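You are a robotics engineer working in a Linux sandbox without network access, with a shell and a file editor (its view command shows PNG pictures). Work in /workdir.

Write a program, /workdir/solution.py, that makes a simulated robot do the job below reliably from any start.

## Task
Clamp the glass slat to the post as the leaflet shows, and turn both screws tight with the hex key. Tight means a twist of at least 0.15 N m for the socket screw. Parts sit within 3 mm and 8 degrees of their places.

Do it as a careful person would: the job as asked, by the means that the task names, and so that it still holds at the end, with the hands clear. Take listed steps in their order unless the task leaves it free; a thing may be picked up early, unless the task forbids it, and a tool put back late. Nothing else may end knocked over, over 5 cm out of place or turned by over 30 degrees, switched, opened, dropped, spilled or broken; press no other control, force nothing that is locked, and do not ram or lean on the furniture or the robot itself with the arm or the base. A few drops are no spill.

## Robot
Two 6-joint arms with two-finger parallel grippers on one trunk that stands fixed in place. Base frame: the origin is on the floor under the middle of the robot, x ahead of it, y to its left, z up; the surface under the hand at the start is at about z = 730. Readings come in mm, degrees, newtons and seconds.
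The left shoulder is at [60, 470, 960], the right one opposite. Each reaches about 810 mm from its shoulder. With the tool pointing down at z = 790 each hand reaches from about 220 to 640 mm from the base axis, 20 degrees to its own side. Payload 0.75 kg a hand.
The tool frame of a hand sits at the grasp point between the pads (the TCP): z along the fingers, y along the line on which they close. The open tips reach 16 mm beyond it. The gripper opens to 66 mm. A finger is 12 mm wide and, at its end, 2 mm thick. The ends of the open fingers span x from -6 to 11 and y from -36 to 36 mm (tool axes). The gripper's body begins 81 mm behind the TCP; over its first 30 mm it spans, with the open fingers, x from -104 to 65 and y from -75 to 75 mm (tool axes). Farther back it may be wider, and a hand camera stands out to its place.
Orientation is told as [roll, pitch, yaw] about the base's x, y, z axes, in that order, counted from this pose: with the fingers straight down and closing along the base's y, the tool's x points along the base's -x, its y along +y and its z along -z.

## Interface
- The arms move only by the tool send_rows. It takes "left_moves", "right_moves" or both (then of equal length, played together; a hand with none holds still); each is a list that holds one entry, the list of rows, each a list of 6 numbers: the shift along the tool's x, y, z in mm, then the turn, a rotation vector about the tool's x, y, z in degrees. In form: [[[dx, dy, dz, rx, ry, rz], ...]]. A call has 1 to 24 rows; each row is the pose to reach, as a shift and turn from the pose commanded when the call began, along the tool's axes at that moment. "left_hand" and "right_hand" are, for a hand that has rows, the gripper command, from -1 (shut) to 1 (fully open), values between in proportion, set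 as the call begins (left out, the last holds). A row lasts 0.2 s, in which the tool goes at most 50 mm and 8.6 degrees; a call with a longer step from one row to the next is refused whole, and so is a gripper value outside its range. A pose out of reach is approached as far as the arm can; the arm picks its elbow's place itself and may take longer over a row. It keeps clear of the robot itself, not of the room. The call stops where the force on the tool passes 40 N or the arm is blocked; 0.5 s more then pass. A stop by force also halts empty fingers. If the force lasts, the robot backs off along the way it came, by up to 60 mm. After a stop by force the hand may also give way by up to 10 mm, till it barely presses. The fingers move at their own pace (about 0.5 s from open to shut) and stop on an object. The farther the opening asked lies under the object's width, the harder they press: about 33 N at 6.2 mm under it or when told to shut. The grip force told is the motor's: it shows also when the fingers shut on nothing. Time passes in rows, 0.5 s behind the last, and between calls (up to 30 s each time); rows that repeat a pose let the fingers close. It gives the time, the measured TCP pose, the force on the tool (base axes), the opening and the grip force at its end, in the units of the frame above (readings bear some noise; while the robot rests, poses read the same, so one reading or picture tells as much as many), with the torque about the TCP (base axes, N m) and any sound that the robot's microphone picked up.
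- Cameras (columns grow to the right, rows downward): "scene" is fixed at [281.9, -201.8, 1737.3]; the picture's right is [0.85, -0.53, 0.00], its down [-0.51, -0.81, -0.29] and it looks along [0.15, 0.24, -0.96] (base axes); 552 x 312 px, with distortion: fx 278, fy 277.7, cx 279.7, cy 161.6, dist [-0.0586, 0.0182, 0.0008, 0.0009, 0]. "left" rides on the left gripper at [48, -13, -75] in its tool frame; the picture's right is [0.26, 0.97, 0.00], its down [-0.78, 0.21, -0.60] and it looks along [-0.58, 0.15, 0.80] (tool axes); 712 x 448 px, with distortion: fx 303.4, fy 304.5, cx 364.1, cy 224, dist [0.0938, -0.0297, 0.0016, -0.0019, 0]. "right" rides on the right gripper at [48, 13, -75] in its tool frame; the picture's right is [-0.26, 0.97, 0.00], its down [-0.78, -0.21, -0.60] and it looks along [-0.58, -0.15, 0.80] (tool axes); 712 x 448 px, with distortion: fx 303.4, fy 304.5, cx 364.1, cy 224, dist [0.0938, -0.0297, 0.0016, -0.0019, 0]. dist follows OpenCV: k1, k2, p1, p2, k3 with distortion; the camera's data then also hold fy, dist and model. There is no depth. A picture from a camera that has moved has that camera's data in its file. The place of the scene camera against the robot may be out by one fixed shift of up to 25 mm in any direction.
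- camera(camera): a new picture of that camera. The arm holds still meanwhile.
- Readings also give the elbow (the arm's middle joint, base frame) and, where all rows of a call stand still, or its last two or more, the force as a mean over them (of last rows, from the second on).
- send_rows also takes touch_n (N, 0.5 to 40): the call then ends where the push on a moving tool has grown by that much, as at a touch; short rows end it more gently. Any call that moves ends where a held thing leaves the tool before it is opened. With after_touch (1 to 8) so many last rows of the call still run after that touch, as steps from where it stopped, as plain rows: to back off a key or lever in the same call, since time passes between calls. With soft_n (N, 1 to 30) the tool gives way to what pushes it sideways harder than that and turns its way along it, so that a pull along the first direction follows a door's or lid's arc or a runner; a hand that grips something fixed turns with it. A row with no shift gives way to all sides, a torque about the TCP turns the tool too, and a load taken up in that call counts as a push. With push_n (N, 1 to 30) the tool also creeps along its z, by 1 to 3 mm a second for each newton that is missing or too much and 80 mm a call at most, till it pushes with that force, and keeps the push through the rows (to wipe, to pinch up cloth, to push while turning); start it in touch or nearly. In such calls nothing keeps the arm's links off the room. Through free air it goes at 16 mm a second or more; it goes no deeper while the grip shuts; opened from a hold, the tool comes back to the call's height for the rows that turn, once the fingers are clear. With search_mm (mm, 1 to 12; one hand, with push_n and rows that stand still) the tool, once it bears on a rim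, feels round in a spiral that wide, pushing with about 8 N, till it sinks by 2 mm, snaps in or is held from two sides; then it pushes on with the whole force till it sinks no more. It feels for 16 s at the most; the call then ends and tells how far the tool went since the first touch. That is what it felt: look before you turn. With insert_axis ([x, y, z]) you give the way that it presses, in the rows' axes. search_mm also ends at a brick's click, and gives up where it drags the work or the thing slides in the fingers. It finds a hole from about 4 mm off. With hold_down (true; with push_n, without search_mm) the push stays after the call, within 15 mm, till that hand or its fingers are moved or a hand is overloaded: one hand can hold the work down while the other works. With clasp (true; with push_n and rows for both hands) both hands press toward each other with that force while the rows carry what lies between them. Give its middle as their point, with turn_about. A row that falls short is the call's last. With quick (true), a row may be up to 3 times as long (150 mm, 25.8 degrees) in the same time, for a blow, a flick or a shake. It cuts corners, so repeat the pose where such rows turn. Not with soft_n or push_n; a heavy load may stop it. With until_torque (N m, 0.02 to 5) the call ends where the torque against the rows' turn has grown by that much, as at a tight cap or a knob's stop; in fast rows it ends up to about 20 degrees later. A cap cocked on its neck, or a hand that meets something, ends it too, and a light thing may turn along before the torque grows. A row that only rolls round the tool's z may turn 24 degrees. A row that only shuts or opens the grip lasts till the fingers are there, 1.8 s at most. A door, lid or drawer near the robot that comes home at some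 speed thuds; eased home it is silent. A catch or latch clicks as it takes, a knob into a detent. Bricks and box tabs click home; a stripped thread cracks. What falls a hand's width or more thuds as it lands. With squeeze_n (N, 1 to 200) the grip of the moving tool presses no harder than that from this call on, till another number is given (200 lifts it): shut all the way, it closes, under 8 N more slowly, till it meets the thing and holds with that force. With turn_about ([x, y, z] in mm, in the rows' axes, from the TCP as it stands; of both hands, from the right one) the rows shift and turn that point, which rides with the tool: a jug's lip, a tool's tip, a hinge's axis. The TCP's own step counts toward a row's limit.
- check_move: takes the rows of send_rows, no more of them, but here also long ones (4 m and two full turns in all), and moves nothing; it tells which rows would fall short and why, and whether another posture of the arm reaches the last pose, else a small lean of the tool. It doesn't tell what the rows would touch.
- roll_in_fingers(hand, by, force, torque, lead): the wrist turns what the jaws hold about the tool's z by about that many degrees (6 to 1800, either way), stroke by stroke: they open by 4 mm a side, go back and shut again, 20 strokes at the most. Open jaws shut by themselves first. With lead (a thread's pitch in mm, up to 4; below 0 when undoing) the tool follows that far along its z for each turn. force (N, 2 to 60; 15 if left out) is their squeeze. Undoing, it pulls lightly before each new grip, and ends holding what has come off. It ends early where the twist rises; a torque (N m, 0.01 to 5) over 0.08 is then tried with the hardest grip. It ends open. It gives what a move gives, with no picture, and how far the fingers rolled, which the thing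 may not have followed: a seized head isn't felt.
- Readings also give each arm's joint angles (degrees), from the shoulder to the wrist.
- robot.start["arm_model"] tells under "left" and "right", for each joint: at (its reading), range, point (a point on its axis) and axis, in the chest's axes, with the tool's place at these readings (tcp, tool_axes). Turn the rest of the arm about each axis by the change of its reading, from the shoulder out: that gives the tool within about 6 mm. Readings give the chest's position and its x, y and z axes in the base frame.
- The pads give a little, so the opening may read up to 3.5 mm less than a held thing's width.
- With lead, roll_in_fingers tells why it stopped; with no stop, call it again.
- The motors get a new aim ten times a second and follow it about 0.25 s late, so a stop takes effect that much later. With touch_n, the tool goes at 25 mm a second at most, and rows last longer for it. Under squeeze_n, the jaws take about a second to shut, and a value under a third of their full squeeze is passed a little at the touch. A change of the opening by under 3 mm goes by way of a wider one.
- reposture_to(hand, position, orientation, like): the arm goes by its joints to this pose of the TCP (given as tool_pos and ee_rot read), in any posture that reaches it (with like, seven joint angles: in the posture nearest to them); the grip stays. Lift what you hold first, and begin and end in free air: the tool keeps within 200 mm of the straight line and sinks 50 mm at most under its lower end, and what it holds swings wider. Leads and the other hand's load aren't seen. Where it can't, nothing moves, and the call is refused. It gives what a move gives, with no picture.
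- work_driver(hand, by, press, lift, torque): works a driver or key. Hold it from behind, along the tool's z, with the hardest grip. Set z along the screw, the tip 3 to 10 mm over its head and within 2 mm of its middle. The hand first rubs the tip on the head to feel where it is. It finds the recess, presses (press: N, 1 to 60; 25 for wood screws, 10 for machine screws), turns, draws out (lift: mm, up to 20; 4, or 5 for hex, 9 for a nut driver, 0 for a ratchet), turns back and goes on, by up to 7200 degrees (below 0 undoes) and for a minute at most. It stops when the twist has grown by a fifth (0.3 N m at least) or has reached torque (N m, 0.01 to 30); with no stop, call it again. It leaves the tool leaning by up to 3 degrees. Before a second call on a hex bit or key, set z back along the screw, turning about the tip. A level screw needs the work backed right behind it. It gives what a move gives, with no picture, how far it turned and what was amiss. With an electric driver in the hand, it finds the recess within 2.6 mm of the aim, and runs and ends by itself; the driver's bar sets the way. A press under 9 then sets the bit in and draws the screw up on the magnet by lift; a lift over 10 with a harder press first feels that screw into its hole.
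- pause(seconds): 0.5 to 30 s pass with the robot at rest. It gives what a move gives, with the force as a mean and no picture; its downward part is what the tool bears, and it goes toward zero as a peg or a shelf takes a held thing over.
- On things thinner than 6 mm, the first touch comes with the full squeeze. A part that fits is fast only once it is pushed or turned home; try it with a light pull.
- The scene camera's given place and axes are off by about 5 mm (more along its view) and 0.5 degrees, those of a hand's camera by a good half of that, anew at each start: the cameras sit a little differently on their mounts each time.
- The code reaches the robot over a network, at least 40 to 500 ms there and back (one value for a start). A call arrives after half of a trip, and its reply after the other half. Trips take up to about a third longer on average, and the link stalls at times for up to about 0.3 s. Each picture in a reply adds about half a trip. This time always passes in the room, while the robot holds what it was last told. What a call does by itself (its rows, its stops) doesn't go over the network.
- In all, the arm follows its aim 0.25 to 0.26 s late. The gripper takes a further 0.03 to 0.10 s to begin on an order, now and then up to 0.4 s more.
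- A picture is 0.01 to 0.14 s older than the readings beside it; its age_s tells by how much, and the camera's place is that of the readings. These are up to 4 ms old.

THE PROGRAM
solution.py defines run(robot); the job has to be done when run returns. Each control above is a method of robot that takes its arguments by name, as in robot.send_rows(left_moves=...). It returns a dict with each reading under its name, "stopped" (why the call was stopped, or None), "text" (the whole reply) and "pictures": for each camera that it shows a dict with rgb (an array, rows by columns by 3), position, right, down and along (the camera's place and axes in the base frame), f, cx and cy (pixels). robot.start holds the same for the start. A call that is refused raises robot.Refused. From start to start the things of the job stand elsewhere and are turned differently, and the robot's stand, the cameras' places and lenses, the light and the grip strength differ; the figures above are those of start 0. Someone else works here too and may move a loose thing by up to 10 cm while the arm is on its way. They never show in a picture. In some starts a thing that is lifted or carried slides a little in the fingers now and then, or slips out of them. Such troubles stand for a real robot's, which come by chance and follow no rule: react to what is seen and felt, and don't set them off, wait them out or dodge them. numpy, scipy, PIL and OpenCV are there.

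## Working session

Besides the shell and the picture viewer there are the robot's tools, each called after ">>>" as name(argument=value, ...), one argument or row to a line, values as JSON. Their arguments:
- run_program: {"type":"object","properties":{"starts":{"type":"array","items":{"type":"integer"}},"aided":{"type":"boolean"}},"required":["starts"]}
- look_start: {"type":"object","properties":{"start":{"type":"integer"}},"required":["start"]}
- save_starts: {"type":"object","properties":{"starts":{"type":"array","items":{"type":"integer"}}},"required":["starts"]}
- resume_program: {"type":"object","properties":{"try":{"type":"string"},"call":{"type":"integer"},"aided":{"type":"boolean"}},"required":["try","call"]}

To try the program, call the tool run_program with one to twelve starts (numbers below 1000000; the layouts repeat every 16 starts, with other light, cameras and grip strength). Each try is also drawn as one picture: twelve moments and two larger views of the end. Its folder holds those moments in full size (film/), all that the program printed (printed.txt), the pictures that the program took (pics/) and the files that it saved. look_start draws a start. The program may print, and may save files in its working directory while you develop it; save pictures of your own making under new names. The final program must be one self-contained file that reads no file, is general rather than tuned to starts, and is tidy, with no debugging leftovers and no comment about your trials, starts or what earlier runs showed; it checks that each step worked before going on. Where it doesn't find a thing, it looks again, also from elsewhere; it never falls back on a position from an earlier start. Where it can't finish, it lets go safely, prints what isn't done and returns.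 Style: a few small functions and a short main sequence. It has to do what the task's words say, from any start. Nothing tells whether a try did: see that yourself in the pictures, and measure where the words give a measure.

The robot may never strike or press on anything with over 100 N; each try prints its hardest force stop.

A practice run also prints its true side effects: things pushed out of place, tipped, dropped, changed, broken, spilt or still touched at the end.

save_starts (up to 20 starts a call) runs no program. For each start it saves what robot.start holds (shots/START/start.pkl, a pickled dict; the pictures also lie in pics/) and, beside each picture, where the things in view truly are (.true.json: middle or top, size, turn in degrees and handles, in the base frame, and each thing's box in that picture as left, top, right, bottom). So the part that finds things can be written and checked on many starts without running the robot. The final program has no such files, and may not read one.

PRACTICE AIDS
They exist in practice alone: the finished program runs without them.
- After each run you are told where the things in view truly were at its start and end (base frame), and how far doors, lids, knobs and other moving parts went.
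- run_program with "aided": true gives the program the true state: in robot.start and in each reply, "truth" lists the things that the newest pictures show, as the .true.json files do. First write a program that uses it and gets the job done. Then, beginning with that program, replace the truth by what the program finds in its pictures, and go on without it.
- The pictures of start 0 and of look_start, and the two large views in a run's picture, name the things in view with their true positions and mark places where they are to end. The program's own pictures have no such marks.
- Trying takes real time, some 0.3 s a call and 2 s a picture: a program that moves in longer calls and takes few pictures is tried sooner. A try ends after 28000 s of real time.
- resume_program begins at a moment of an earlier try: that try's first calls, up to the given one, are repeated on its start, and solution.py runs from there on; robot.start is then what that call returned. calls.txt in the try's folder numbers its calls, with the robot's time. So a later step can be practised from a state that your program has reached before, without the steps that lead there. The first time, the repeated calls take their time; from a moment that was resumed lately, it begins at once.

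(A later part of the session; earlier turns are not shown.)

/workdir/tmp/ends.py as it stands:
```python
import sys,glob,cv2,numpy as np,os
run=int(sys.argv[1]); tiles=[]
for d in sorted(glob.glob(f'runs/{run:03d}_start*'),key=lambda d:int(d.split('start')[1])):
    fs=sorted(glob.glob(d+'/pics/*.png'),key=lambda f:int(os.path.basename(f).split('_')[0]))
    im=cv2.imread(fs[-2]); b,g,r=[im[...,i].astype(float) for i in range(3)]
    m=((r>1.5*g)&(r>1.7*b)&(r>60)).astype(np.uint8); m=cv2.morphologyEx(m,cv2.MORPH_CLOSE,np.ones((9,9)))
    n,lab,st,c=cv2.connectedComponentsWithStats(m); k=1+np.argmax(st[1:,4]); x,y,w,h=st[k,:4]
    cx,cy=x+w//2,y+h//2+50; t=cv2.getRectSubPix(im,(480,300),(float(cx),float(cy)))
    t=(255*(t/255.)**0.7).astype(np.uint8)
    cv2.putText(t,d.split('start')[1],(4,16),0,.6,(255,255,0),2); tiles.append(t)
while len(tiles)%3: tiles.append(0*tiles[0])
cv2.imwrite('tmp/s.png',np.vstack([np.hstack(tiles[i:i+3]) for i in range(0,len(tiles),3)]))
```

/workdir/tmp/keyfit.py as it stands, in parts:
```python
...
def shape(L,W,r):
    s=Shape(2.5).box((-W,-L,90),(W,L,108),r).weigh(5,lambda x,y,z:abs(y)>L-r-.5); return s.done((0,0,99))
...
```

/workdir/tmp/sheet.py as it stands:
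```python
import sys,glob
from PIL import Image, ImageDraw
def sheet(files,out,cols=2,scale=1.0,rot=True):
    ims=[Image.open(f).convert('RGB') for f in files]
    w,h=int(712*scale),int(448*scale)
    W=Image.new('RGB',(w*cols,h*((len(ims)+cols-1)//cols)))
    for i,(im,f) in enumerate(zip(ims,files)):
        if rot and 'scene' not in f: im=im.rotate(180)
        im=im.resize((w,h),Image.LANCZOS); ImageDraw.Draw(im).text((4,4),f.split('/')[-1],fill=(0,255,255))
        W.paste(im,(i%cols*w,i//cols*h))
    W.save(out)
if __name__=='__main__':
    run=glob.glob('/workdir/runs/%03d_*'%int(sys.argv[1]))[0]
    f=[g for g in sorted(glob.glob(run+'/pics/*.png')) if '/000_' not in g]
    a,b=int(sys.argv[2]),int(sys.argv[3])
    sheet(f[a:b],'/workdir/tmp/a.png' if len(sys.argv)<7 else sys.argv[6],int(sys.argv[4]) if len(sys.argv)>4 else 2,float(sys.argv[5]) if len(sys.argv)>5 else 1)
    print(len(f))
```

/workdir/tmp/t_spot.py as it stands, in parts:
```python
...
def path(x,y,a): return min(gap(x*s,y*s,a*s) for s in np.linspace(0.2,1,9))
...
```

View /workdir/tmp/s.png

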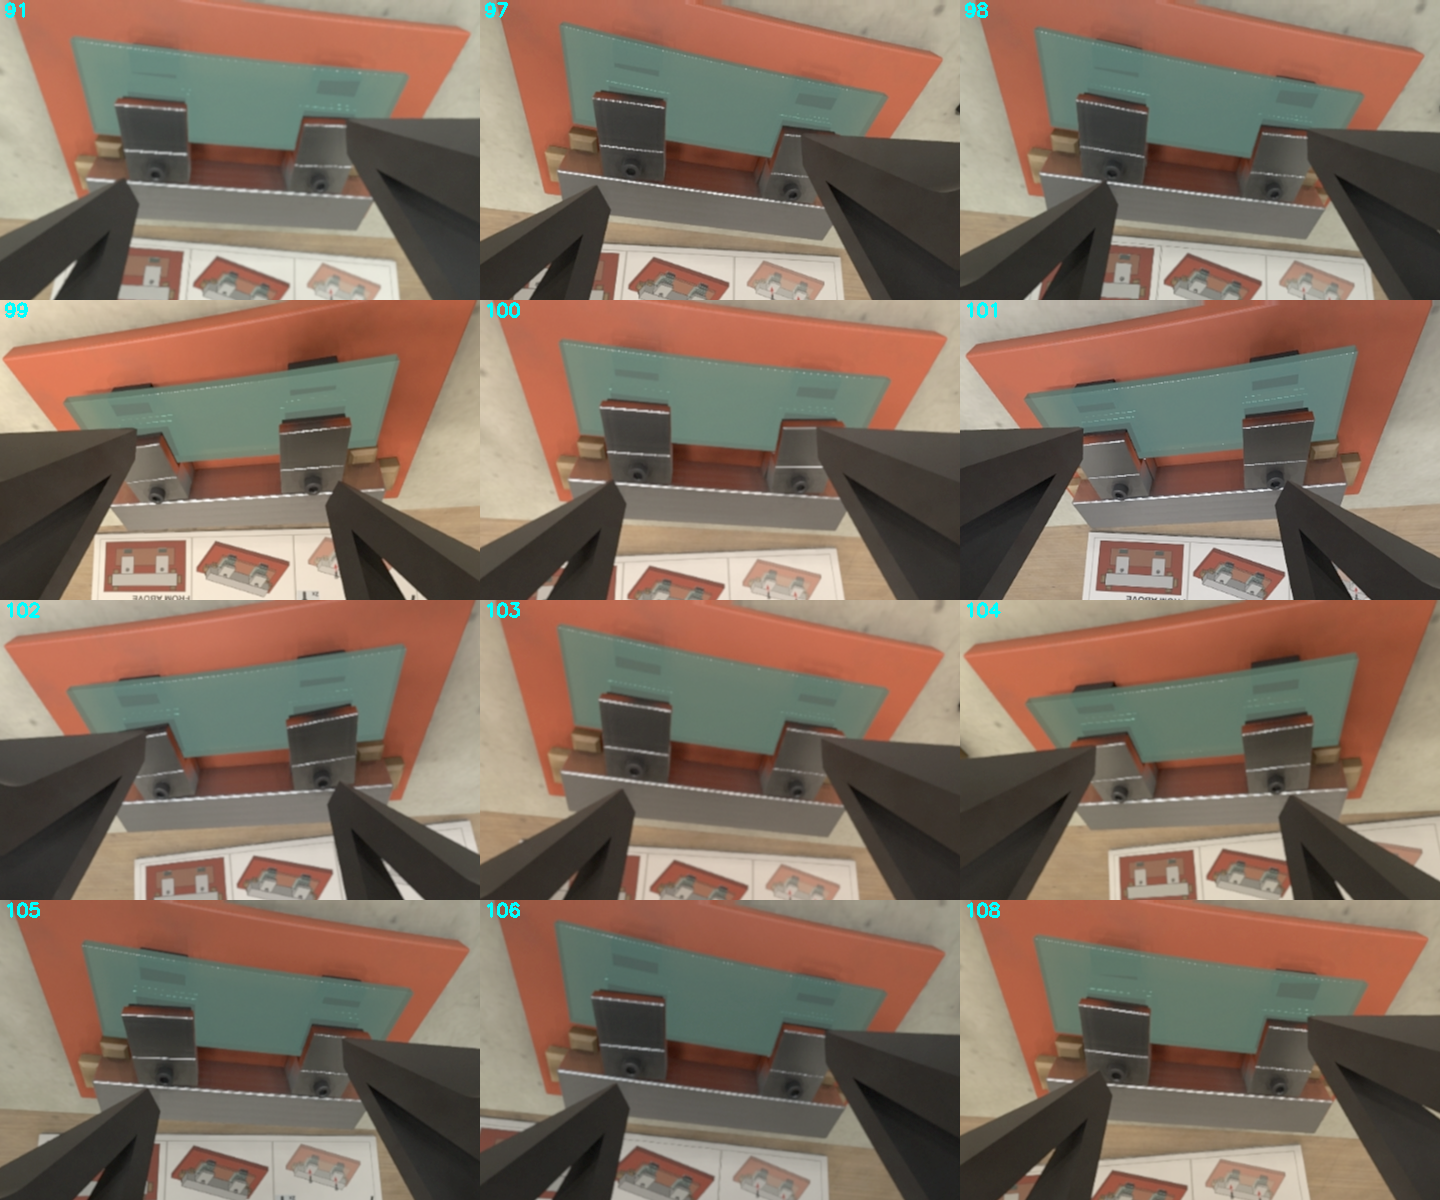

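```bash
cd /workdir; cmp solution.py bak/sol_056.py && cmp solution.py runs/056_start108/solution.py && echo same; ls runs | tail -3; pgrep -af python | head
```

```text
same
056_start97
056_start98
056_start99
```

>>> run_program(
  starts=[107,109,110,111,112,2003,3017,4012,5006,6005,7008,8015],
)

```text
start 107: the program ran to its end; ended at 1321 s after 794 calls; force stops 1, the hardest at 45 N; side effects: none; picture: runs/057_start107/film.png
truly, at the start (base frame, mm): clamp post middle [402.0, -90.0, 762.0], turned -90.0 degrees; glass slat middle [458.0, 125.0, 758.0], turned 0.0 degrees; safety pin middle [477.0, -117.0, 754.0], turned 166.0 degrees; rubber pad middle [388.0, 225.0, 753.0], turned -90.0 degrees; clamp cover middle [700.0, 221.0, 751.0], turned 120.0 degrees; safety pin middle [470.0, -454.0, 754.0], turned 10.0 degrees; rubber pad middle [458.0, 225.0, 753.0], turned -90.0 degrees; clamp cover middle [661.0, 106.0, 751.0], turned -169.0 degrees; socket screw middle [348.0, -302.0, 759.0], turned 12.0 degrees; socket screw middle [490.0, -326.0, 759.0], turned 137.0 degrees; cream job board middle [513.0, -90.0, 758.0], turned -90.0 degrees; hex key middle [573.0, -340.0, 796.0], turned -90.0 degrees; clamping jig middle [583.0, -90.0, 759.0], turned -90.0 degrees
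truly, at the end (base frame, mm): clamp post middle [599.0, -89.0, 780.0], turned -90.0 degrees; glass slat middle [550.0, -88.0, 780.0], turned -90.0 degrees; clamp cover middle [577.0, -150.0, 790.0], turned -89.0 degrees; clamp cover middle [578.0, -28.0, 790.0], turned -87.0 degrees; hex key middle [574.0, -340.0, 796.0], turned -90.0 degrees; cloth middle [602.0, -661.0, 741.0]
A screw is tight at 0.30 N m.
A screw is tight at 0.51 N m.

start 109: the program ran to its end; ended at 1496 s after 909 calls; force stops 0; side effects: none; picture: runs/057_start109/film.png
truly, at the start (base frame, mm): clamp post middle [402.0, -40.0, 762.0], turned -90.0 degrees; glass slat middle [458.0, 175.0, 758.0], turned 0.0 degrees; safety pin middle [443.0, -310.0, 754.0], turned -169.0 degrees; rubber pad middle [388.0, 275.0, 753.0], turned -90.0 degrees; clamp cover middle [676.0, 247.0, 751.0], turned 161.0 degrees; safety pin middle [434.0, -340.0, 754.0], turned -13.0 degrees; rubber pad middle [458.0, 275.0, 753.0], turned -90.0 degrees; clamp cover middle [691.0, 350.0, 751.0], turned 81.0 degrees; socket screw middle [490.0, -364.0, 759.0], turned 52.0 degrees; socket screw middle [388.0, -401.0, 759.0], turned 139.0 degrees; hex key middle [573.0, -290.0, 796.0], turned -90.0 degrees; cream job board middle [513.0, -40.0, 758.0], turned -90.0 degrees; clamping jig middle [583.0, -40.0, 759.0], turned -90.0 degrees
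truly, at the end (base frame, mm): clamp post middle [599.0, -37.0, 780.0], turned -90.0 degrees; glass slat middle [550.0, -37.0, 780.0], turned -91.0 degrees; clamp cover middle [577.0, -99.0, 790.0], turned -91.0 degrees; clamp cover middle [578.0, 25.0, 790.0], turned -89.0 degrees; hex key middle [573.0, -290.0, 796.0], turned -92.0 degrees; cloth middle [602.0, -611.0, 741.0]
Setback with the key: the key has shifted in the fingers.
A screw is tight at 0.35 N m.
A screw is tight at 0.36 N m.

start 110: the program ran to its end; ended at 1536 s after 937 calls; force stops 0; side effects: none; picture: runs/057_start110/film.png
truly, at the start (base frame, mm): clamp post middle [402.0, 10.0, 762.0], turned -90.0 degrees; glass slat middle [458.0, 225.0, 758.0], turned 0.0 degrees; safety pin middle [323.0, -87.0, 754.0], turned 62.0 degrees; rubber pad middle [388.0, 325.0, 753.0], turned -90.0 degrees; clamp cover middle [655.0, 256.0, 751.0], turned 12.0 degrees; rubber pad middle [458.0, 325.0, 753.0], turned -90.0 degrees; clamp cover middle [647.0, 350.0, 751.0], turned 57.0 degrees; socket screw middle [409.0, -256.0, 759.0], turned -143.0 degrees; socket screw middle [331.0, -370.0, 759.0], turned -113.0 degrees; hex key middle [573.0, -240.0, 796.0], turned -90.0 degrees; cream job board middle [513.0, 10.0, 758.0], turned -90.0 degrees; clamping jig middle [583.0, 10.0, 759.0], turned -90.0 degrees
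truly, at the end (base frame, mm): clamp post middle [598.0, 12.0, 780.0], turned -90.0 degrees; glass slat middle [549.0, 12.0, 780.0], turned -89.0 degrees; clamp cover middle [577.0, -50.0, 790.0], turned -90.0 degrees; clamp cover middle [576.0, 74.0, 790.0], turned -95.0 degrees; socket screw middle [594.0, -50.0, 791.0], turned -145.0 degrees; socket screw middle [594.0, 74.0, 791.0], turned -92.0 degrees; hex key middle [574.0, -243.0, 796.0], turned -92.0 degrees; cloth middle [602.0, -561.0, 741.0]
A screw is tight at 0.31 N m.
A screw is tight at 0.32 N m.

start 111: the program ran to its end; ended at 1505 s after 806 calls; force stops 0; side effects: none; picture: runs/057_start111/film.png
truly, at the start (base frame, mm): clamp post middle [349.0, -167.0, 762.0], turned 94.0 degrees; glass slat middle [408.0, 75.0, 758.0], turned 0.0 degrees; rubber pad middle [338.0, 175.0, 753.0], turned -90.0 degrees; clamp cover middle [567.0, 84.0, 751.0], turned 115.0 degrees; safety pin middle [405.0, -488.0, 754.0], turned 79.0 degrees; rubber pad middle [408.0, 175.0, 753.0], turned -90.0 degrees; clamp cover middle [595.0, 240.0, 751.0], turned 158.0 degrees; socket screw middle [455.0, -323.0, 759.0], turned -162.0 degrees; socket screw middle [391.0, -432.0, 759.0], turned 100.0 degrees; hex key middle [523.0, -390.0, 796.0], turned -90.0 degrees; clamping jig middle [533.0, -140.0, 759.0], turned -90.0 degrees; cream job board middle [463.0, -140.0, 758.0], turned -90.0 degrees; leaflet middle [802.0, -192.0, 863.0], turned -96.0 degrees
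truly, at the end (base frame, mm): clamp post middle [549.0, -138.0, 780.0], turned -91.0 degrees; glass slat middle [501.0, -139.0, 780.0], turned -91.0 degrees; clamp cover middle [527.0, -200.0, 790.0], turned -87.0 degrees; clamp cover middle [528.0, -76.0, 790.0], turned -90.0 degrees; hex key middle [523.0, -388.0, 796.0], turned -91.0 degrees; cloth middle [552.0, -711.0, 741.0]
A screw is tight at 0.35 N m.
A screw is tight at 0.33 N m.

start 112: the program ran to its end; ended at 1652 s after 989 calls; force stops 0; side effects: none; picture: runs/057_start112/film.png
truly, at the start (base frame, mm): clamp post middle [352.0, 10.0, 762.0], turned -90.0 degrees; glass slat middle [408.0, 225.0, 758.0], turned 0.0 degrees; safety pin middle [373.0, -194.0, 754.0], turned 137.0 degrees; rubber pad middle [338.0, 325.0, 753.0], turned -90.0 degrees; clamp cover middle [495.0, 373.0, 751.0], turned 139.0 degrees; safety pin middle [298.0, -214.0, 754.0], turned 16.0 degrees; rubber pad middle [408.0, 325.0, 753.0], turned -90.0 degrees; clamp cover middle [406.0, 393.0, 751.0], turned -45.0 degrees; socket screw middle [412.0, -358.0, 759.0], turned 58.0 degrees; socket screw middle [420.0, -183.0, 759.0], turned -8.0 degrees; hex key middle [523.0, -240.0, 796.0], turned -90.0 degrees; cream job board middle [463.0, 10.0, 758.0], turned -90.0 degrees; clamping jig middle [533.0, 10.0, 759.0], turned -90.0 degrees
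truly, at the end (base frame, mm): clamp post middle [551.0, 11.0, 780.0], turned -90.0 degrees; glass slat middle [503.0, 10.0, 780.0], turned -89.0 degrees; clamp cover middle [532.0, -50.0, 790.0], turned -90.0 degrees; clamp cover middle [530.0, 72.0, 790.0], turned -86.0 degrees; socket screw middle [547.0, 73.0, 791.0], turned 93.0 degrees; socket screw middle [548.0, -51.0, 791.0], turned 73.0 degrees; cloth middle [552.0, -561.0, 741.0]; hex key middle [527.0, -242.0, 796.0], turned -90.0 degrees
A screw is tight at 0.37 N m.
A screw is tight at 0.30 N m.

start 2003: the program ran to its end; ended at 1849 s after 998 calls; force stops 0; side effects: none; picture: runs/057_start2003/film.png
truly, at the start (base frame, mm): clamp post middle [402.0, 10.0, 762.0], turned -90.0 degrees; glass slat middle [458.0, 225.0, 758.0], turned 0.0 degrees; safety pin middle [393.0, -163.0, 754.0], turned 66.0 degrees; rubber pad middle [388.0, 325.0, 753.0], turned -90.0 degrees; clamp cover middle [724.0, 283.0, 746.0], turned -84.0 degrees; safety pin middle [322.0, -215.0, 754.0], turned 119.0 degrees; rubber pad middle [458.0, 325.0, 753.0], turned -90.0 degrees; clamp cover middle [566.0, 403.0, 751.0], turned 119.0 degrees; socket screw middle [455.0, -189.0, 759.0], turned -16.0 degrees; socket screw middle [328.0, -373.0, 759.0], turned -121.0 degrees; cream job board middle [513.0, 10.0, 758.0], turned -90.0 degrees; hex key middle [573.0, -240.0, 796.0], turned -90.0 degrees; clamping jig middle [583.0, 10.0, 759.0], turned -90.0 degrees
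truly, at the end (base frame, mm): clamp post middle [600.0, 14.0, 780.0], turned -90.0 degrees; glass slat middle [550.0, 14.0, 780.0], turned -90.0 degrees; clamp cover middle [578.0, 77.0, 790.0], turned -89.0 degrees; clamp cover middle [578.0, -48.0, 790.0], turned -85.0 degrees; socket screw middle [596.0, -48.0, 791.0], turned 15.0 degrees; socket screw middle [596.0, 76.0, 791.0], turned -29.0 degrees; cloth middle [602.0, -561.0, 741.0]; hex key middle [577.0, -237.0, 796.0], turned -84.0 degrees
Setback with the cover: no grip serves to fit the cover.
A screw is tight at 0.34 N m.
A screw is tight at 0.31 N m.

start 3017: the program ran to its end; ended at 1862 s after 990 calls; force stops 0; side effects: none; picture: runs/057_start3017/film.png
truly, at the start (base frame, mm): clamp post middle [417.0, -74.0, 762.0], turned 83.0 degrees; glass slat middle [458.0, 175.0, 758.0], turned 0.0 degrees; safety pin middle [478.0, -217.0, 754.0], turned -13.0 degrees; rubber pad middle [388.0, 275.0, 753.0], turned -90.0 degrees; clamp cover middle [600.0, 342.0, 751.0], turned -112.0 degrees; rubber pad middle [458.0, 275.0, 753.0], turned -90.0 degrees; clamp cover middle [730.0, 238.0, 746.0], turned 62.0 degrees; socket screw middle [426.0, -228.0, 759.0], turned 36.0 degrees; socket screw middle [451.0, -377.0, 759.0], turned 17.0 degrees; cream job board middle [513.0, -40.0, 758.0], turned -90.0 degrees; hex key middle [573.0, -290.0, 796.0], turned -90.0 degrees; clamping jig middle [583.0, -40.0, 759.0], turned -90.0 degrees
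truly, at the end (base frame, mm): clamp post middle [599.0, -40.0, 780.0], turned -90.0 degrees; glass slat middle [549.0, -41.0, 780.0], turned -90.0 degrees; clamp cover middle [577.0, -101.0, 790.0], turned -90.0 degrees; clamp cover middle [577.0, 21.0, 790.0], turned -89.0 degrees; socket screw middle [595.0, 22.0, 791.0], turned 127.0 degrees; hex key middle [571.0, -291.0, 796.0], turned -90.0 degrees; cloth middle [602.0, -611.0, 741.0]
Setback with the cover: no grip serves to fit the cover.
A screw is tight at 0.43 N m.
A screw is tight at 0.37 N m.

start 4012: the program ran to its end; ended at 1651 s after 946 calls; force stops 1, the hardest at 40 N; side effects: none; picture: runs/057_start4012/film.png
truly, at the start (base frame, mm): clamp post middle [413.0, -38.0, 762.0], turned 86.0 degrees; glass slat middle [458.0, 125.0, 758.0], turned 0.0 degrees; safety pin middle [333.0, -111.0, 754.0], turned -5.0 degrees; rubber pad middle [388.0, 225.0, 753.0], turned -90.0 degrees; clamp cover middle [716.0, 206.0, 749.0], turned 80.0 degrees; safety pin middle [397.0, -442.0, 754.0], turned 96.0 degrees; rubber pad middle [458.0, 225.0, 753.0], turned -90.0 degrees; clamp cover middle [685.0, 304.0, 751.0], turned 63.0 degrees; socket screw middle [467.0, -417.0, 759.0], turned 28.0 degrees; socket screw middle [364.0, -306.0, 759.0], turned -176.0 degrees; cream job board middle [513.0, -90.0, 758.0], turned -90.0 degrees; hex key middle [573.0, -340.0, 796.0], turned -90.0 degrees; clamping jig middle [583.0, -90.0, 759.0], turned -90.0 degrees
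truly, at the end (base frame, mm): clamp post middle [600.0, -89.0, 780.0], turned -90.0 degrees; glass slat middle [552.0, -88.0, 780.0], turned -91.0 degrees; clamp cover middle [579.0, -27.0, 790.0], turned -88.0 degrees; clamp cover middle [578.0, -151.0, 790.0], turned -86.0 degrees; socket screw middle [596.0, -27.0, 791.0], turned -48.0 degrees; hex key middle [574.0, -343.0, 796.0], turned -90.0 degrees; cloth middle [602.0, -661.0, 741.0]
Setback with the cover: no grip serves to fit the cover.
A screw is tight at 0.32 N m.
A screw is tight at 0.31 N m.

start 5006: the program ran to its end; ended at 1466 s after 857 calls; force stops 0; side effects: none; picture: runs/057_start5006/film.png
truly, at the start (base frame, mm): clamp post middle [402.0, 10.0, 762.0], turned -90.0 degrees; glass slat middle [458.0, 225.0, 758.0], turned 0.0 degrees; safety pin middle [323.0, -87.0, 754.0], turned 62.0 degrees; rubber pad middle [388.0, 325.0, 753.0], turned -90.0 degrees; clamp cover middle [655.0, 256.0, 751.0], turned 12.0 degrees; rubber pad middle [458.0, 325.0, 753.0], turned -90.0 degrees; clamp cover middle [647.0, 350.0, 751.0], turned 57.0 degrees; socket screw middle [409.0, -256.0, 759.0], turned -143.0 degrees; socket screw middle [331.0, -370.0, 759.0], turned -113.0 degrees; hex key middle [573.0, -240.0, 796.0], turned -90.0 degrees; cream job board middle [513.0, 10.0, 758.0], turned -90.0 degrees; clamping jig middle [583.0, 10.0, 759.0], turned -90.0 degrees
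truly, at the end (base frame, mm): clamp post middle [598.0, 15.0, 780.0], turned -90.0 degrees; glass slat middle [549.0, 14.0, 780.0], turned -90.0 degrees; clamp cover middle [577.0, -48.0, 790.0], turned -87.0 degrees; clamp cover middle [577.0, 76.0, 790.0], turned -91.0 degrees; socket screw middle [594.0, -47.0, 791.0], turned -107.0 degrees; socket screw middle [594.0, 77.0, 791.0], turned -36.0 degrees; hex key middle [558.0, -230.0, 796.0], turned -92.0 degrees; cloth middle [602.0, -561.0, 741.0]
A screw is tight at 0.34 N m.
A screw is tight at 0.32 N m.

start 6005: the program ran to its end; ended at 1462 s after 824 calls; force stops 0; side effects: none; picture: runs/057_start6005/film.png
truly, at the start (base frame, mm): clamp post middle [402.0, 10.0, 762.0], turned -90.0 degrees; glass slat middle [458.0, 225.0, 758.0], turned 0.0 degrees; rubber pad middle [388.0, 325.0, 753.0], turned -90.0 degrees; clamp cover middle [627.0, 222.0, 751.0], turned -153.0 degrees; safety pin middle [416.0, -208.0, 754.0], turned -9.0 degrees; rubber pad middle [458.0, 325.0, 753.0], turned -90.0 degrees; clamp cover middle [628.0, 391.0, 751.0], turned -78.0 degrees; socket screw middle [479.0, -298.0, 759.0], turned 38.0 degrees; hex key middle [573.0, -240.0, 796.0], turned -90.0 degrees; cream job board middle [513.0, 10.0, 758.0], turned -90.0 degrees; clamping jig middle [583.0, 10.0, 759.0], turned -90.0 degrees; cloth middle [602.0, -561.0, 741.0]
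truly, at the end (base frame, mm): clamp post middle [601.0, 14.0, 780.0], turned -90.0 degrees; glass slat middle [551.0, 13.0, 780.0], turned -90.0 degrees; clamp cover middle [579.0, 76.0, 790.0], turned -88.0 degrees; clamp cover middle [580.0, -47.0, 790.0], turned -89.0 degrees; socket screw middle [597.0, 76.0, 791.0], turned 52.0 degrees; socket screw middle [596.0, -48.0, 791.0], turned 87.0 degrees; cloth middle [602.0, -561.0, 741.0]; hex key middle [577.0, -236.0, 796.0], turned -90.0 degrees
A screw is tight at 0.30 N m.
A screw is tight at 0.49 N m.

start 7008: the program ran to its end; ended at 1582 s after 850 calls; force stops 0; side effects: none; picture: runs/057_start7008/film.png
truly, at the start (base frame, mm): clamp post middle [352.0, 10.0, 762.0], turned -90.0 degrees; glass slat middle [408.0, 225.0, 758.0], turned 0.0 degrees; safety pin middle [373.0, -194.0, 754.0], turned 137.0 degrees; rubber pad middle [338.0, 325.0, 753.0], turned -90.0 degrees; clamp cover middle [495.0, 373.0, 751.0], turned 139.0 degrees; safety pin middle [298.0, -214.0, 754.0], turned 16.0 degrees; rubber pad middle [408.0, 325.0, 753.0], turned -90.0 degrees; clamp cover middle [406.0, 393.0, 751.0], turned -45.0 degrees; socket screw middle [420.0, -183.0, 759.0], turned -8.0 degrees; hex key middle [523.0, -240.0, 796.0], turned -90.0 degrees; cream job board middle [463.0, 10.0, 758.0], turned -90.0 degrees; clamping jig middle [533.0, 10.0, 759.0], turned -90.0 degrees
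truly, at the end (base frame, mm): clamp post middle [549.0, 15.0, 780.0], turned -90.0 degrees; glass slat middle [500.0, 16.0, 780.0], turned -90.0 degrees; clamp cover middle [528.0, -46.0, 790.0], turned -88.0 degrees; clamp cover middle [527.0, 77.0, 790.0], turned -86.0 degrees; socket screw middle [545.0, 77.0, 791.0], turned 93.0 degrees; socket screw middle [545.0, -47.0, 791.0], turned 45.0 degrees; cloth middle [552.0, -561.0, 741.0]; hex key middle [526.0, -234.0, 796.0], turned -89.0 degrees
Setback with the pad: stopped in row 16 (left hand): the held thing left the tool; the commanded pose is now the measured one.
A screw is tight at 0.37 N m.
A screw is tight at 0.32 N m.

start 8015: the program ran to its end; ended at 1570 s after 806 calls; force stops 0; side effects: none; picture: runs/057_start8015/film.png
truly, at the start (base frame, mm): clamp post middle [349.0, -167.0, 762.0], turned 94.0 degrees; glass slat middle [408.0, 75.0, 758.0], turned 0.0 degrees; rubber pad middle [338.0, 175.0, 753.0], turned -90.0 degrees; clamp cover middle [567.0, 84.0, 751.0], turned 115.0 degrees; safety pin middle [405.0, -488.0, 754.0], turned 79.0 degrees; rubber pad middle [408.0, 175.0, 753.0], turned -90.0 degrees; clamp cover middle [595.0, 240.0, 751.0], turned 158.0 degrees; socket screw middle [455.0, -323.0, 759.0], turned -162.0 degrees; socket screw middle [391.0, -432.0, 759.0], turned 100.0 degrees; hex key middle [523.0, -390.0, 796.0], turned -90.0 degrees; cream job board middle [463.0, -140.0, 758.0], turned -90.0 degrees; clamping jig middle [533.0, -140.0, 759.0], turned -90.0 degrees
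truly, at the end (base frame, mm): clamp post middle [549.0, -137.0, 780.0], turned -90.0 degrees; glass slat middle [501.0, -135.0, 780.0], turned -90.0 degrees; clamp cover middle [529.0, -197.0, 790.0], turned -91.0 degrees; clamp cover middle [528.0, -74.0, 790.0], turned -92.0 degrees; socket screw middle [545.0, -75.0, 791.0], turned -82.0 degrees; hex key middle [521.0, -385.0, 796.0], turned -91.0 degrees; cloth middle [552.0, -711.0, 741.0]
A screw is tight at 0.30 N m.
A screw is tight at 0.32 N m.
```

```bash
cd /workdir; python3 tmp/ends.py 57; cp tmp/s.png tmp/s_ends.png
python3 - <<'E'
import sys,glob,os; sys.path[:0]=['tmp']
from sheet import sheet
fs=sorted(glob.glob('runs/057_start5006/pics/*.png'),key=lambda f:int(os.path.basename(f).split('_')[0]))
print([os.path.basename(f) for f in fs[-26:]])
sheet(fs[-18:-6],'tmp/s_key.png',3,0.68)
E
```

```text
['755_right.png', '757_right.png', '760_left.png', '762_left.png', '788_right.png', '790_right.png', '792_right.png', '795_left.png', '797_left.png', '819_right.png', '821_right.png', '823_right.png', '826_left.png', '828_left.png', '852_right.png', '854_right.png', '856_right.png', '860_left.png', '862_left.png', '882_left.png', '884_left.png', '886_left.png', '894_right.png', '896_right.png', '916_left.png', '918_left.png']
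```

View /workdir/tmp/s_ends.png

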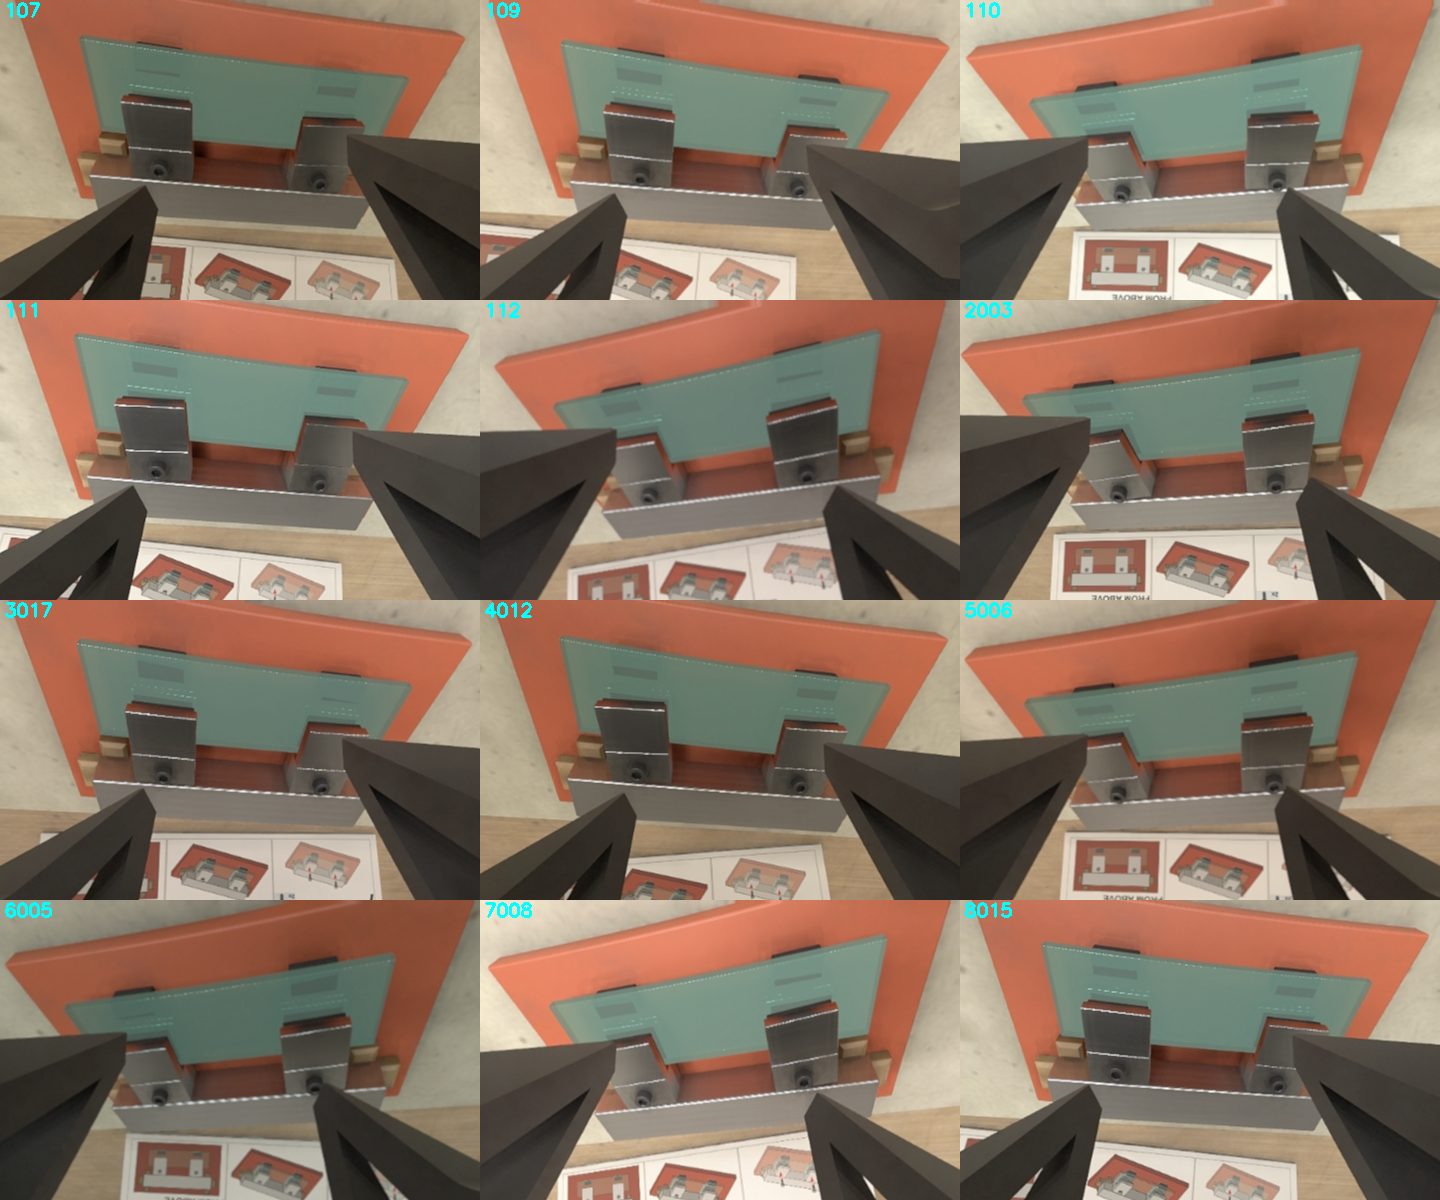

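View /workdir/runs/057_start5006/film.png

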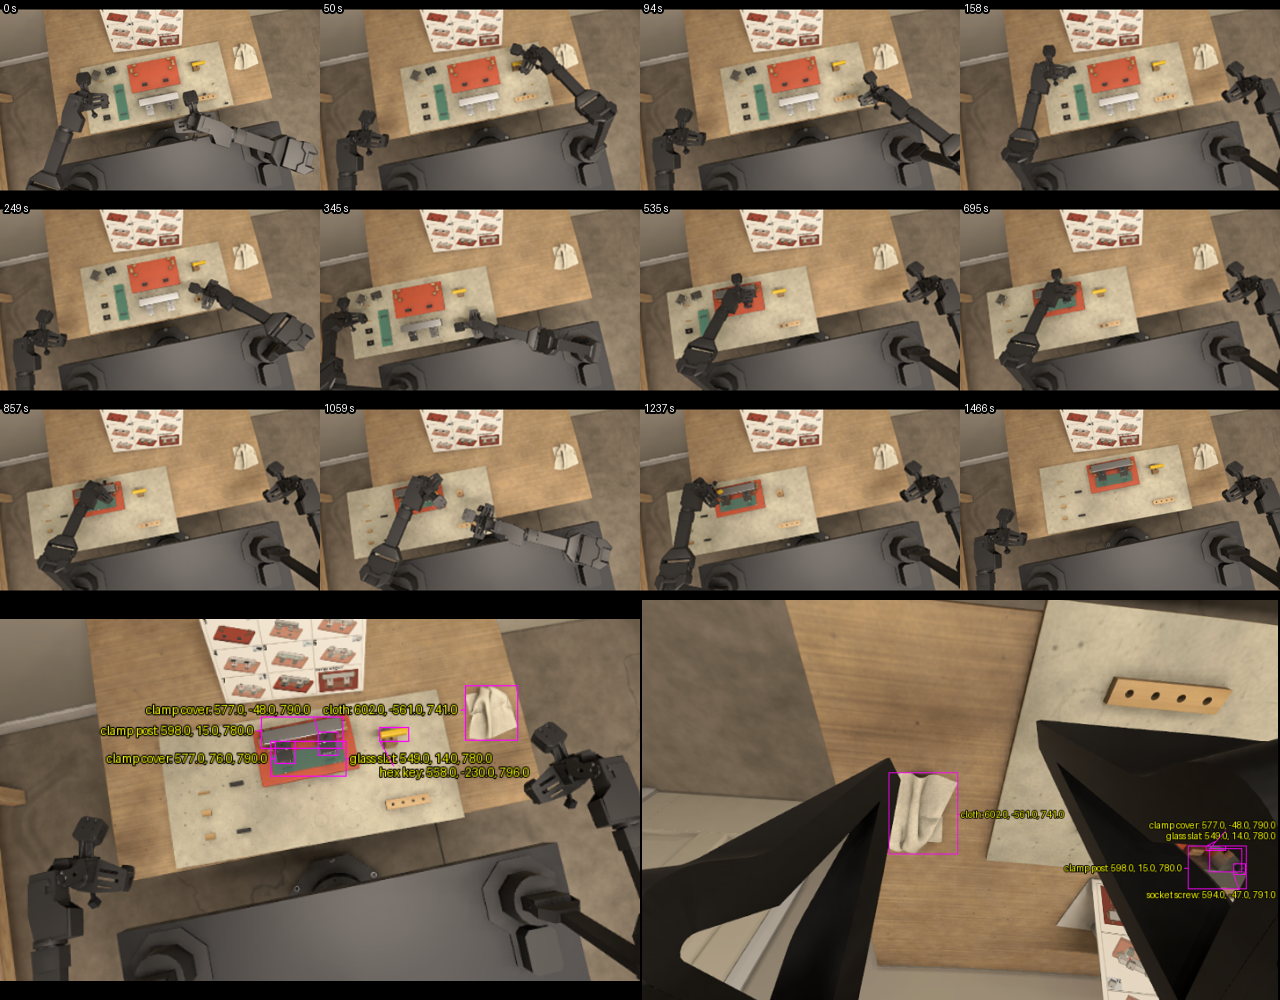

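View /workdir/tmp/s_key.png

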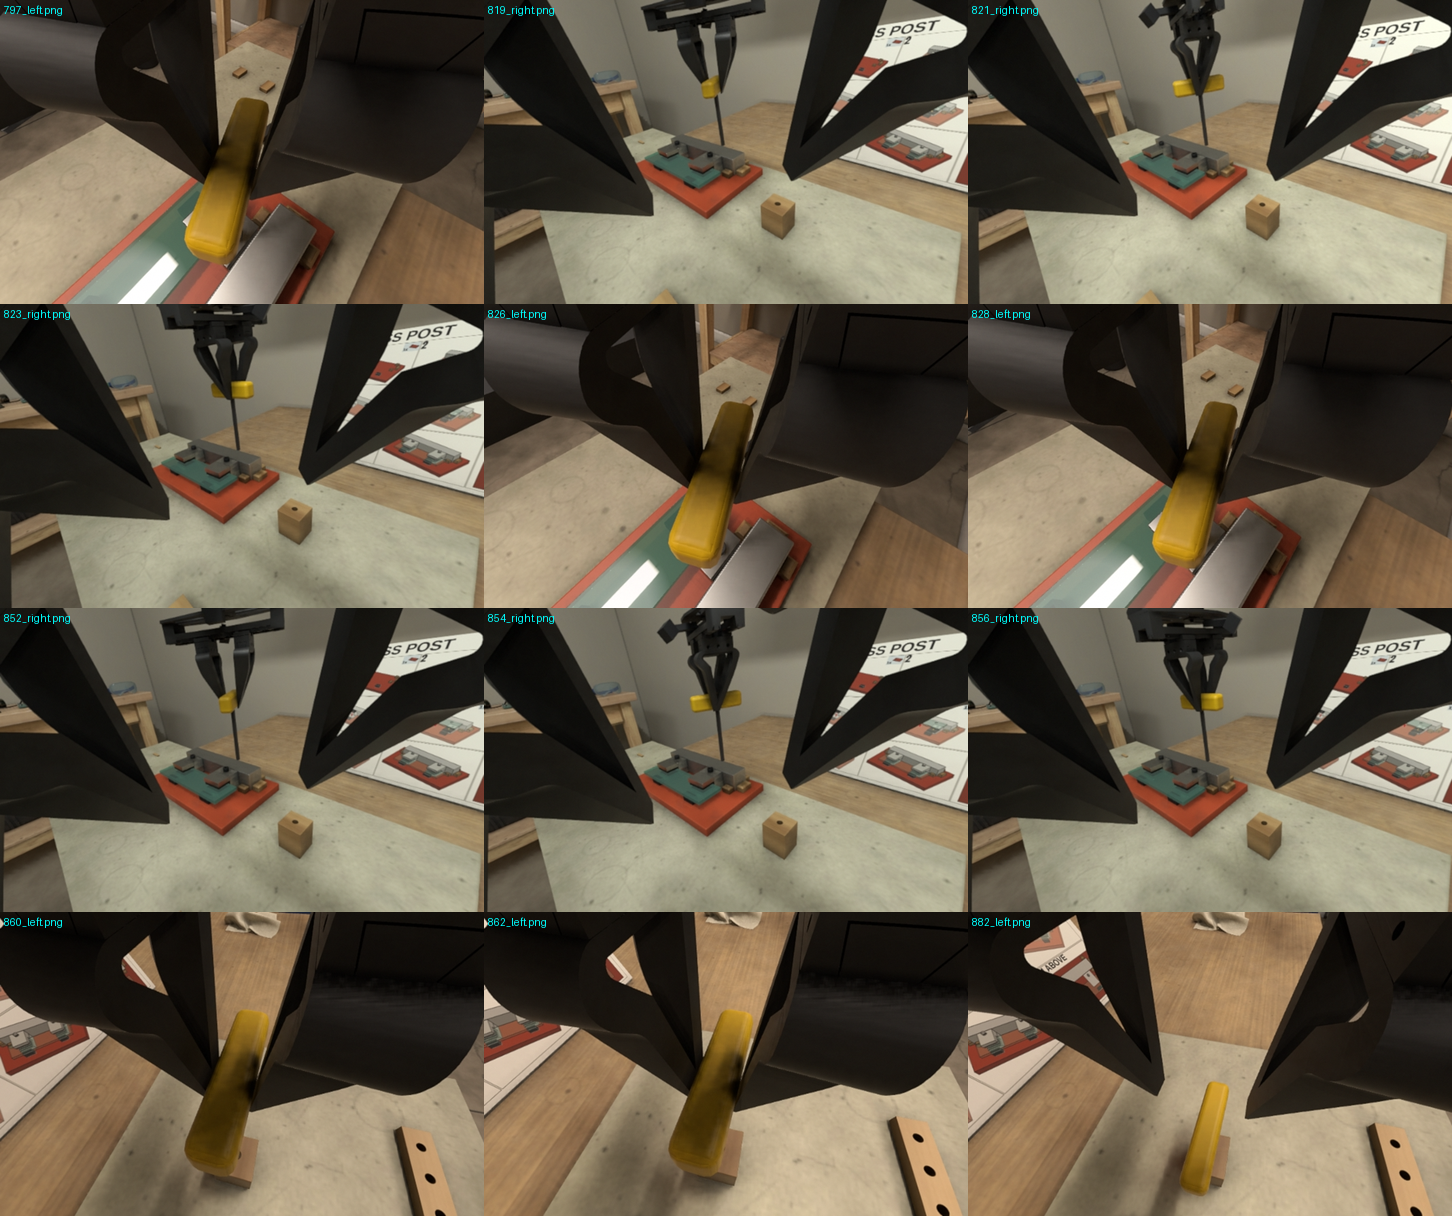

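```bash
cd /workdir; python3 - <<'E'
import sys,glob,os,cv2,numpy as np; sys.path[:0]=['tmp']
from sheet import sheet
d='runs/057_start5006'
fs=sorted(glob.glob(d+'/film/*.png')); tiles=[]
def keycrop(f,half):
    im=cv2.imread(f); h=cv2.cvtColor(im,cv2.COLOR_BGR2HSV); m=((h[...,0]>17)&(h[...,0]<30)&(h[...,1]>175)&(h[...,2]>90)).astype(np.uint8)
    n,l,st,c=cv2.connectedComponentsWithStats(m)
    if n<2: return None
    k=1+np.argmax(st[1:,4]); t=cv2.getRectSubPix(im,(2*half,2*half),tuple(map(float,c[k]))); t=cv2.resize(t,(360,360),interpolation=cv2.INTER_CUBIC)
    cv2.putText(t,os.path.basename(f),(4,16),0,.55,(255,255,0),2); return t
for f in [fs[i] for i in (0,3,8,11)]: tiles.append(keycrop(f,55))
ps=sorted(glob.glob(d+'/pics/*.png'),key=lambda f:int(os.path.basename(f).split('_')[0]))
for f in [ps[-7],ps[-4],ps[-2],ps[-1]]:
    t=keycrop(f,110); tiles.append(t if t is not None else 0*tiles[0])
cv2.imwrite('tmp/s_key.png',np.vstack([np.hstack(tiles[:4]),np.hstack(tiles[4:])]))
print([os.path.basename(f)[:-4] for f in sorted(glob.glob('runs/057_start7008/pics/*.png'),key=lambda f:int(os.path.basename(f).split('_')[0])) if 270<int(os.path.basename(f).split('_')[0])<520])
E
grep -n "STAND\b" src/c_shapes.py
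```

```text
['271_left', '275_left', '277_left', '283_left', '287_left', '289_left', '305_left', '307_left', '309_left', '315_left', '319_left', '321_left', '333_left', '335_left', '338_left', '342_left', '350_left', '352_left', '354_left', '357_left', '359_left', '361_left', '365_left', '369_left', '371_left', '384_left', '386_left', '388_left', '397_left', '402_left', '404_left', '418_left', '420_left', '422_left', '428_left', '432_left', '434_left', '442_left', '445_left', '448_left', '458_left', '463_left', '465_left', '476_left', '479_left', '481_left', '485_left', '489_left', '492_left', '505_left', '507_left', '509_left', '516_left']
67:STAND = Shape(3).box((-18, -18, 0), (18, 18, 45)).done((-10, -10, 45), (10, 10, 45), (0, 0, 20))
```

View /workdir/tmp/s_key.png

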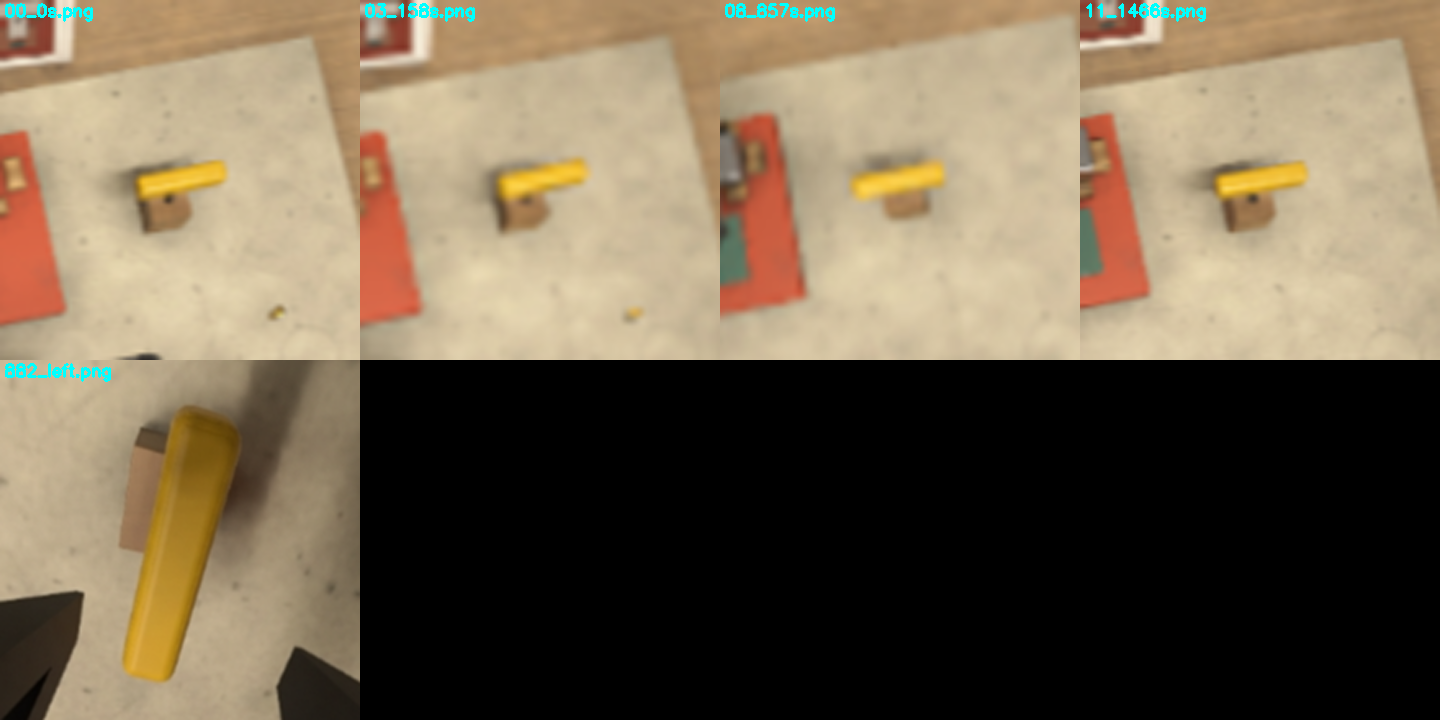

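```bash
cd /workdir; cat > tmp/glassed.py <<'E'
import sys,glob,cv2,numpy as np,os,json
tiles=[]
for run in (56,57):
  for d in sorted(glob.glob(f'runs/{run:03d}_start*'),key=lambda d:int(d.split('start')[1])):
    fs=sorted(glob.glob(d+'/pics/*_left.png'),key=lambda f:int(os.path.basename(f).split('_')[0])); got=[]
    for f in fs:
        if int(os.path.basename(f).split('_')[0])<330: continue
        im=cv2.imread(f); b,g,r=[im[::4,::4,i].astype(float) for i in range(3)]
        green=((g>1.12*r)&(g>40)).mean(); red=((r>1.5*g)&(r>1.7*b)&(r>60)).mean()
        if green>0.06 and red>0.09: got.append(f)
        elif got: break
    f=got[-1]; t=cv2.resize(cv2.imread(f),None,fx=.55,fy=.55,interpolation=cv2.INTER_AREA); t=(255*(t/255.)**0.7).astype(np.uint8)
    cv2.putText(t,d.split('start')[1]+' '+os.path.basename(f)[:-9],(4,16),0,.55,(255,255,0),2); tiles.append(t)
h,w=tiles[0].shape[:2]; tiles=[cv2.resize(t,(w,h)) for t in tiles]
cv2.imwrite('tmp/s.png',np.vstack([np.hstack(tiles[i:i+4]) for i in range(0,len(tiles),4)]))
E
python3 tmp/glassed.py; cmp solution.py runs/057_start8015/solution.py && echo "solution.py is the tested file"; grep -nE "dbg|snap\(|open\(|pickle|truth|start [0-9]|TODO" solution.py
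```

```text
solution.py is the tested file
```

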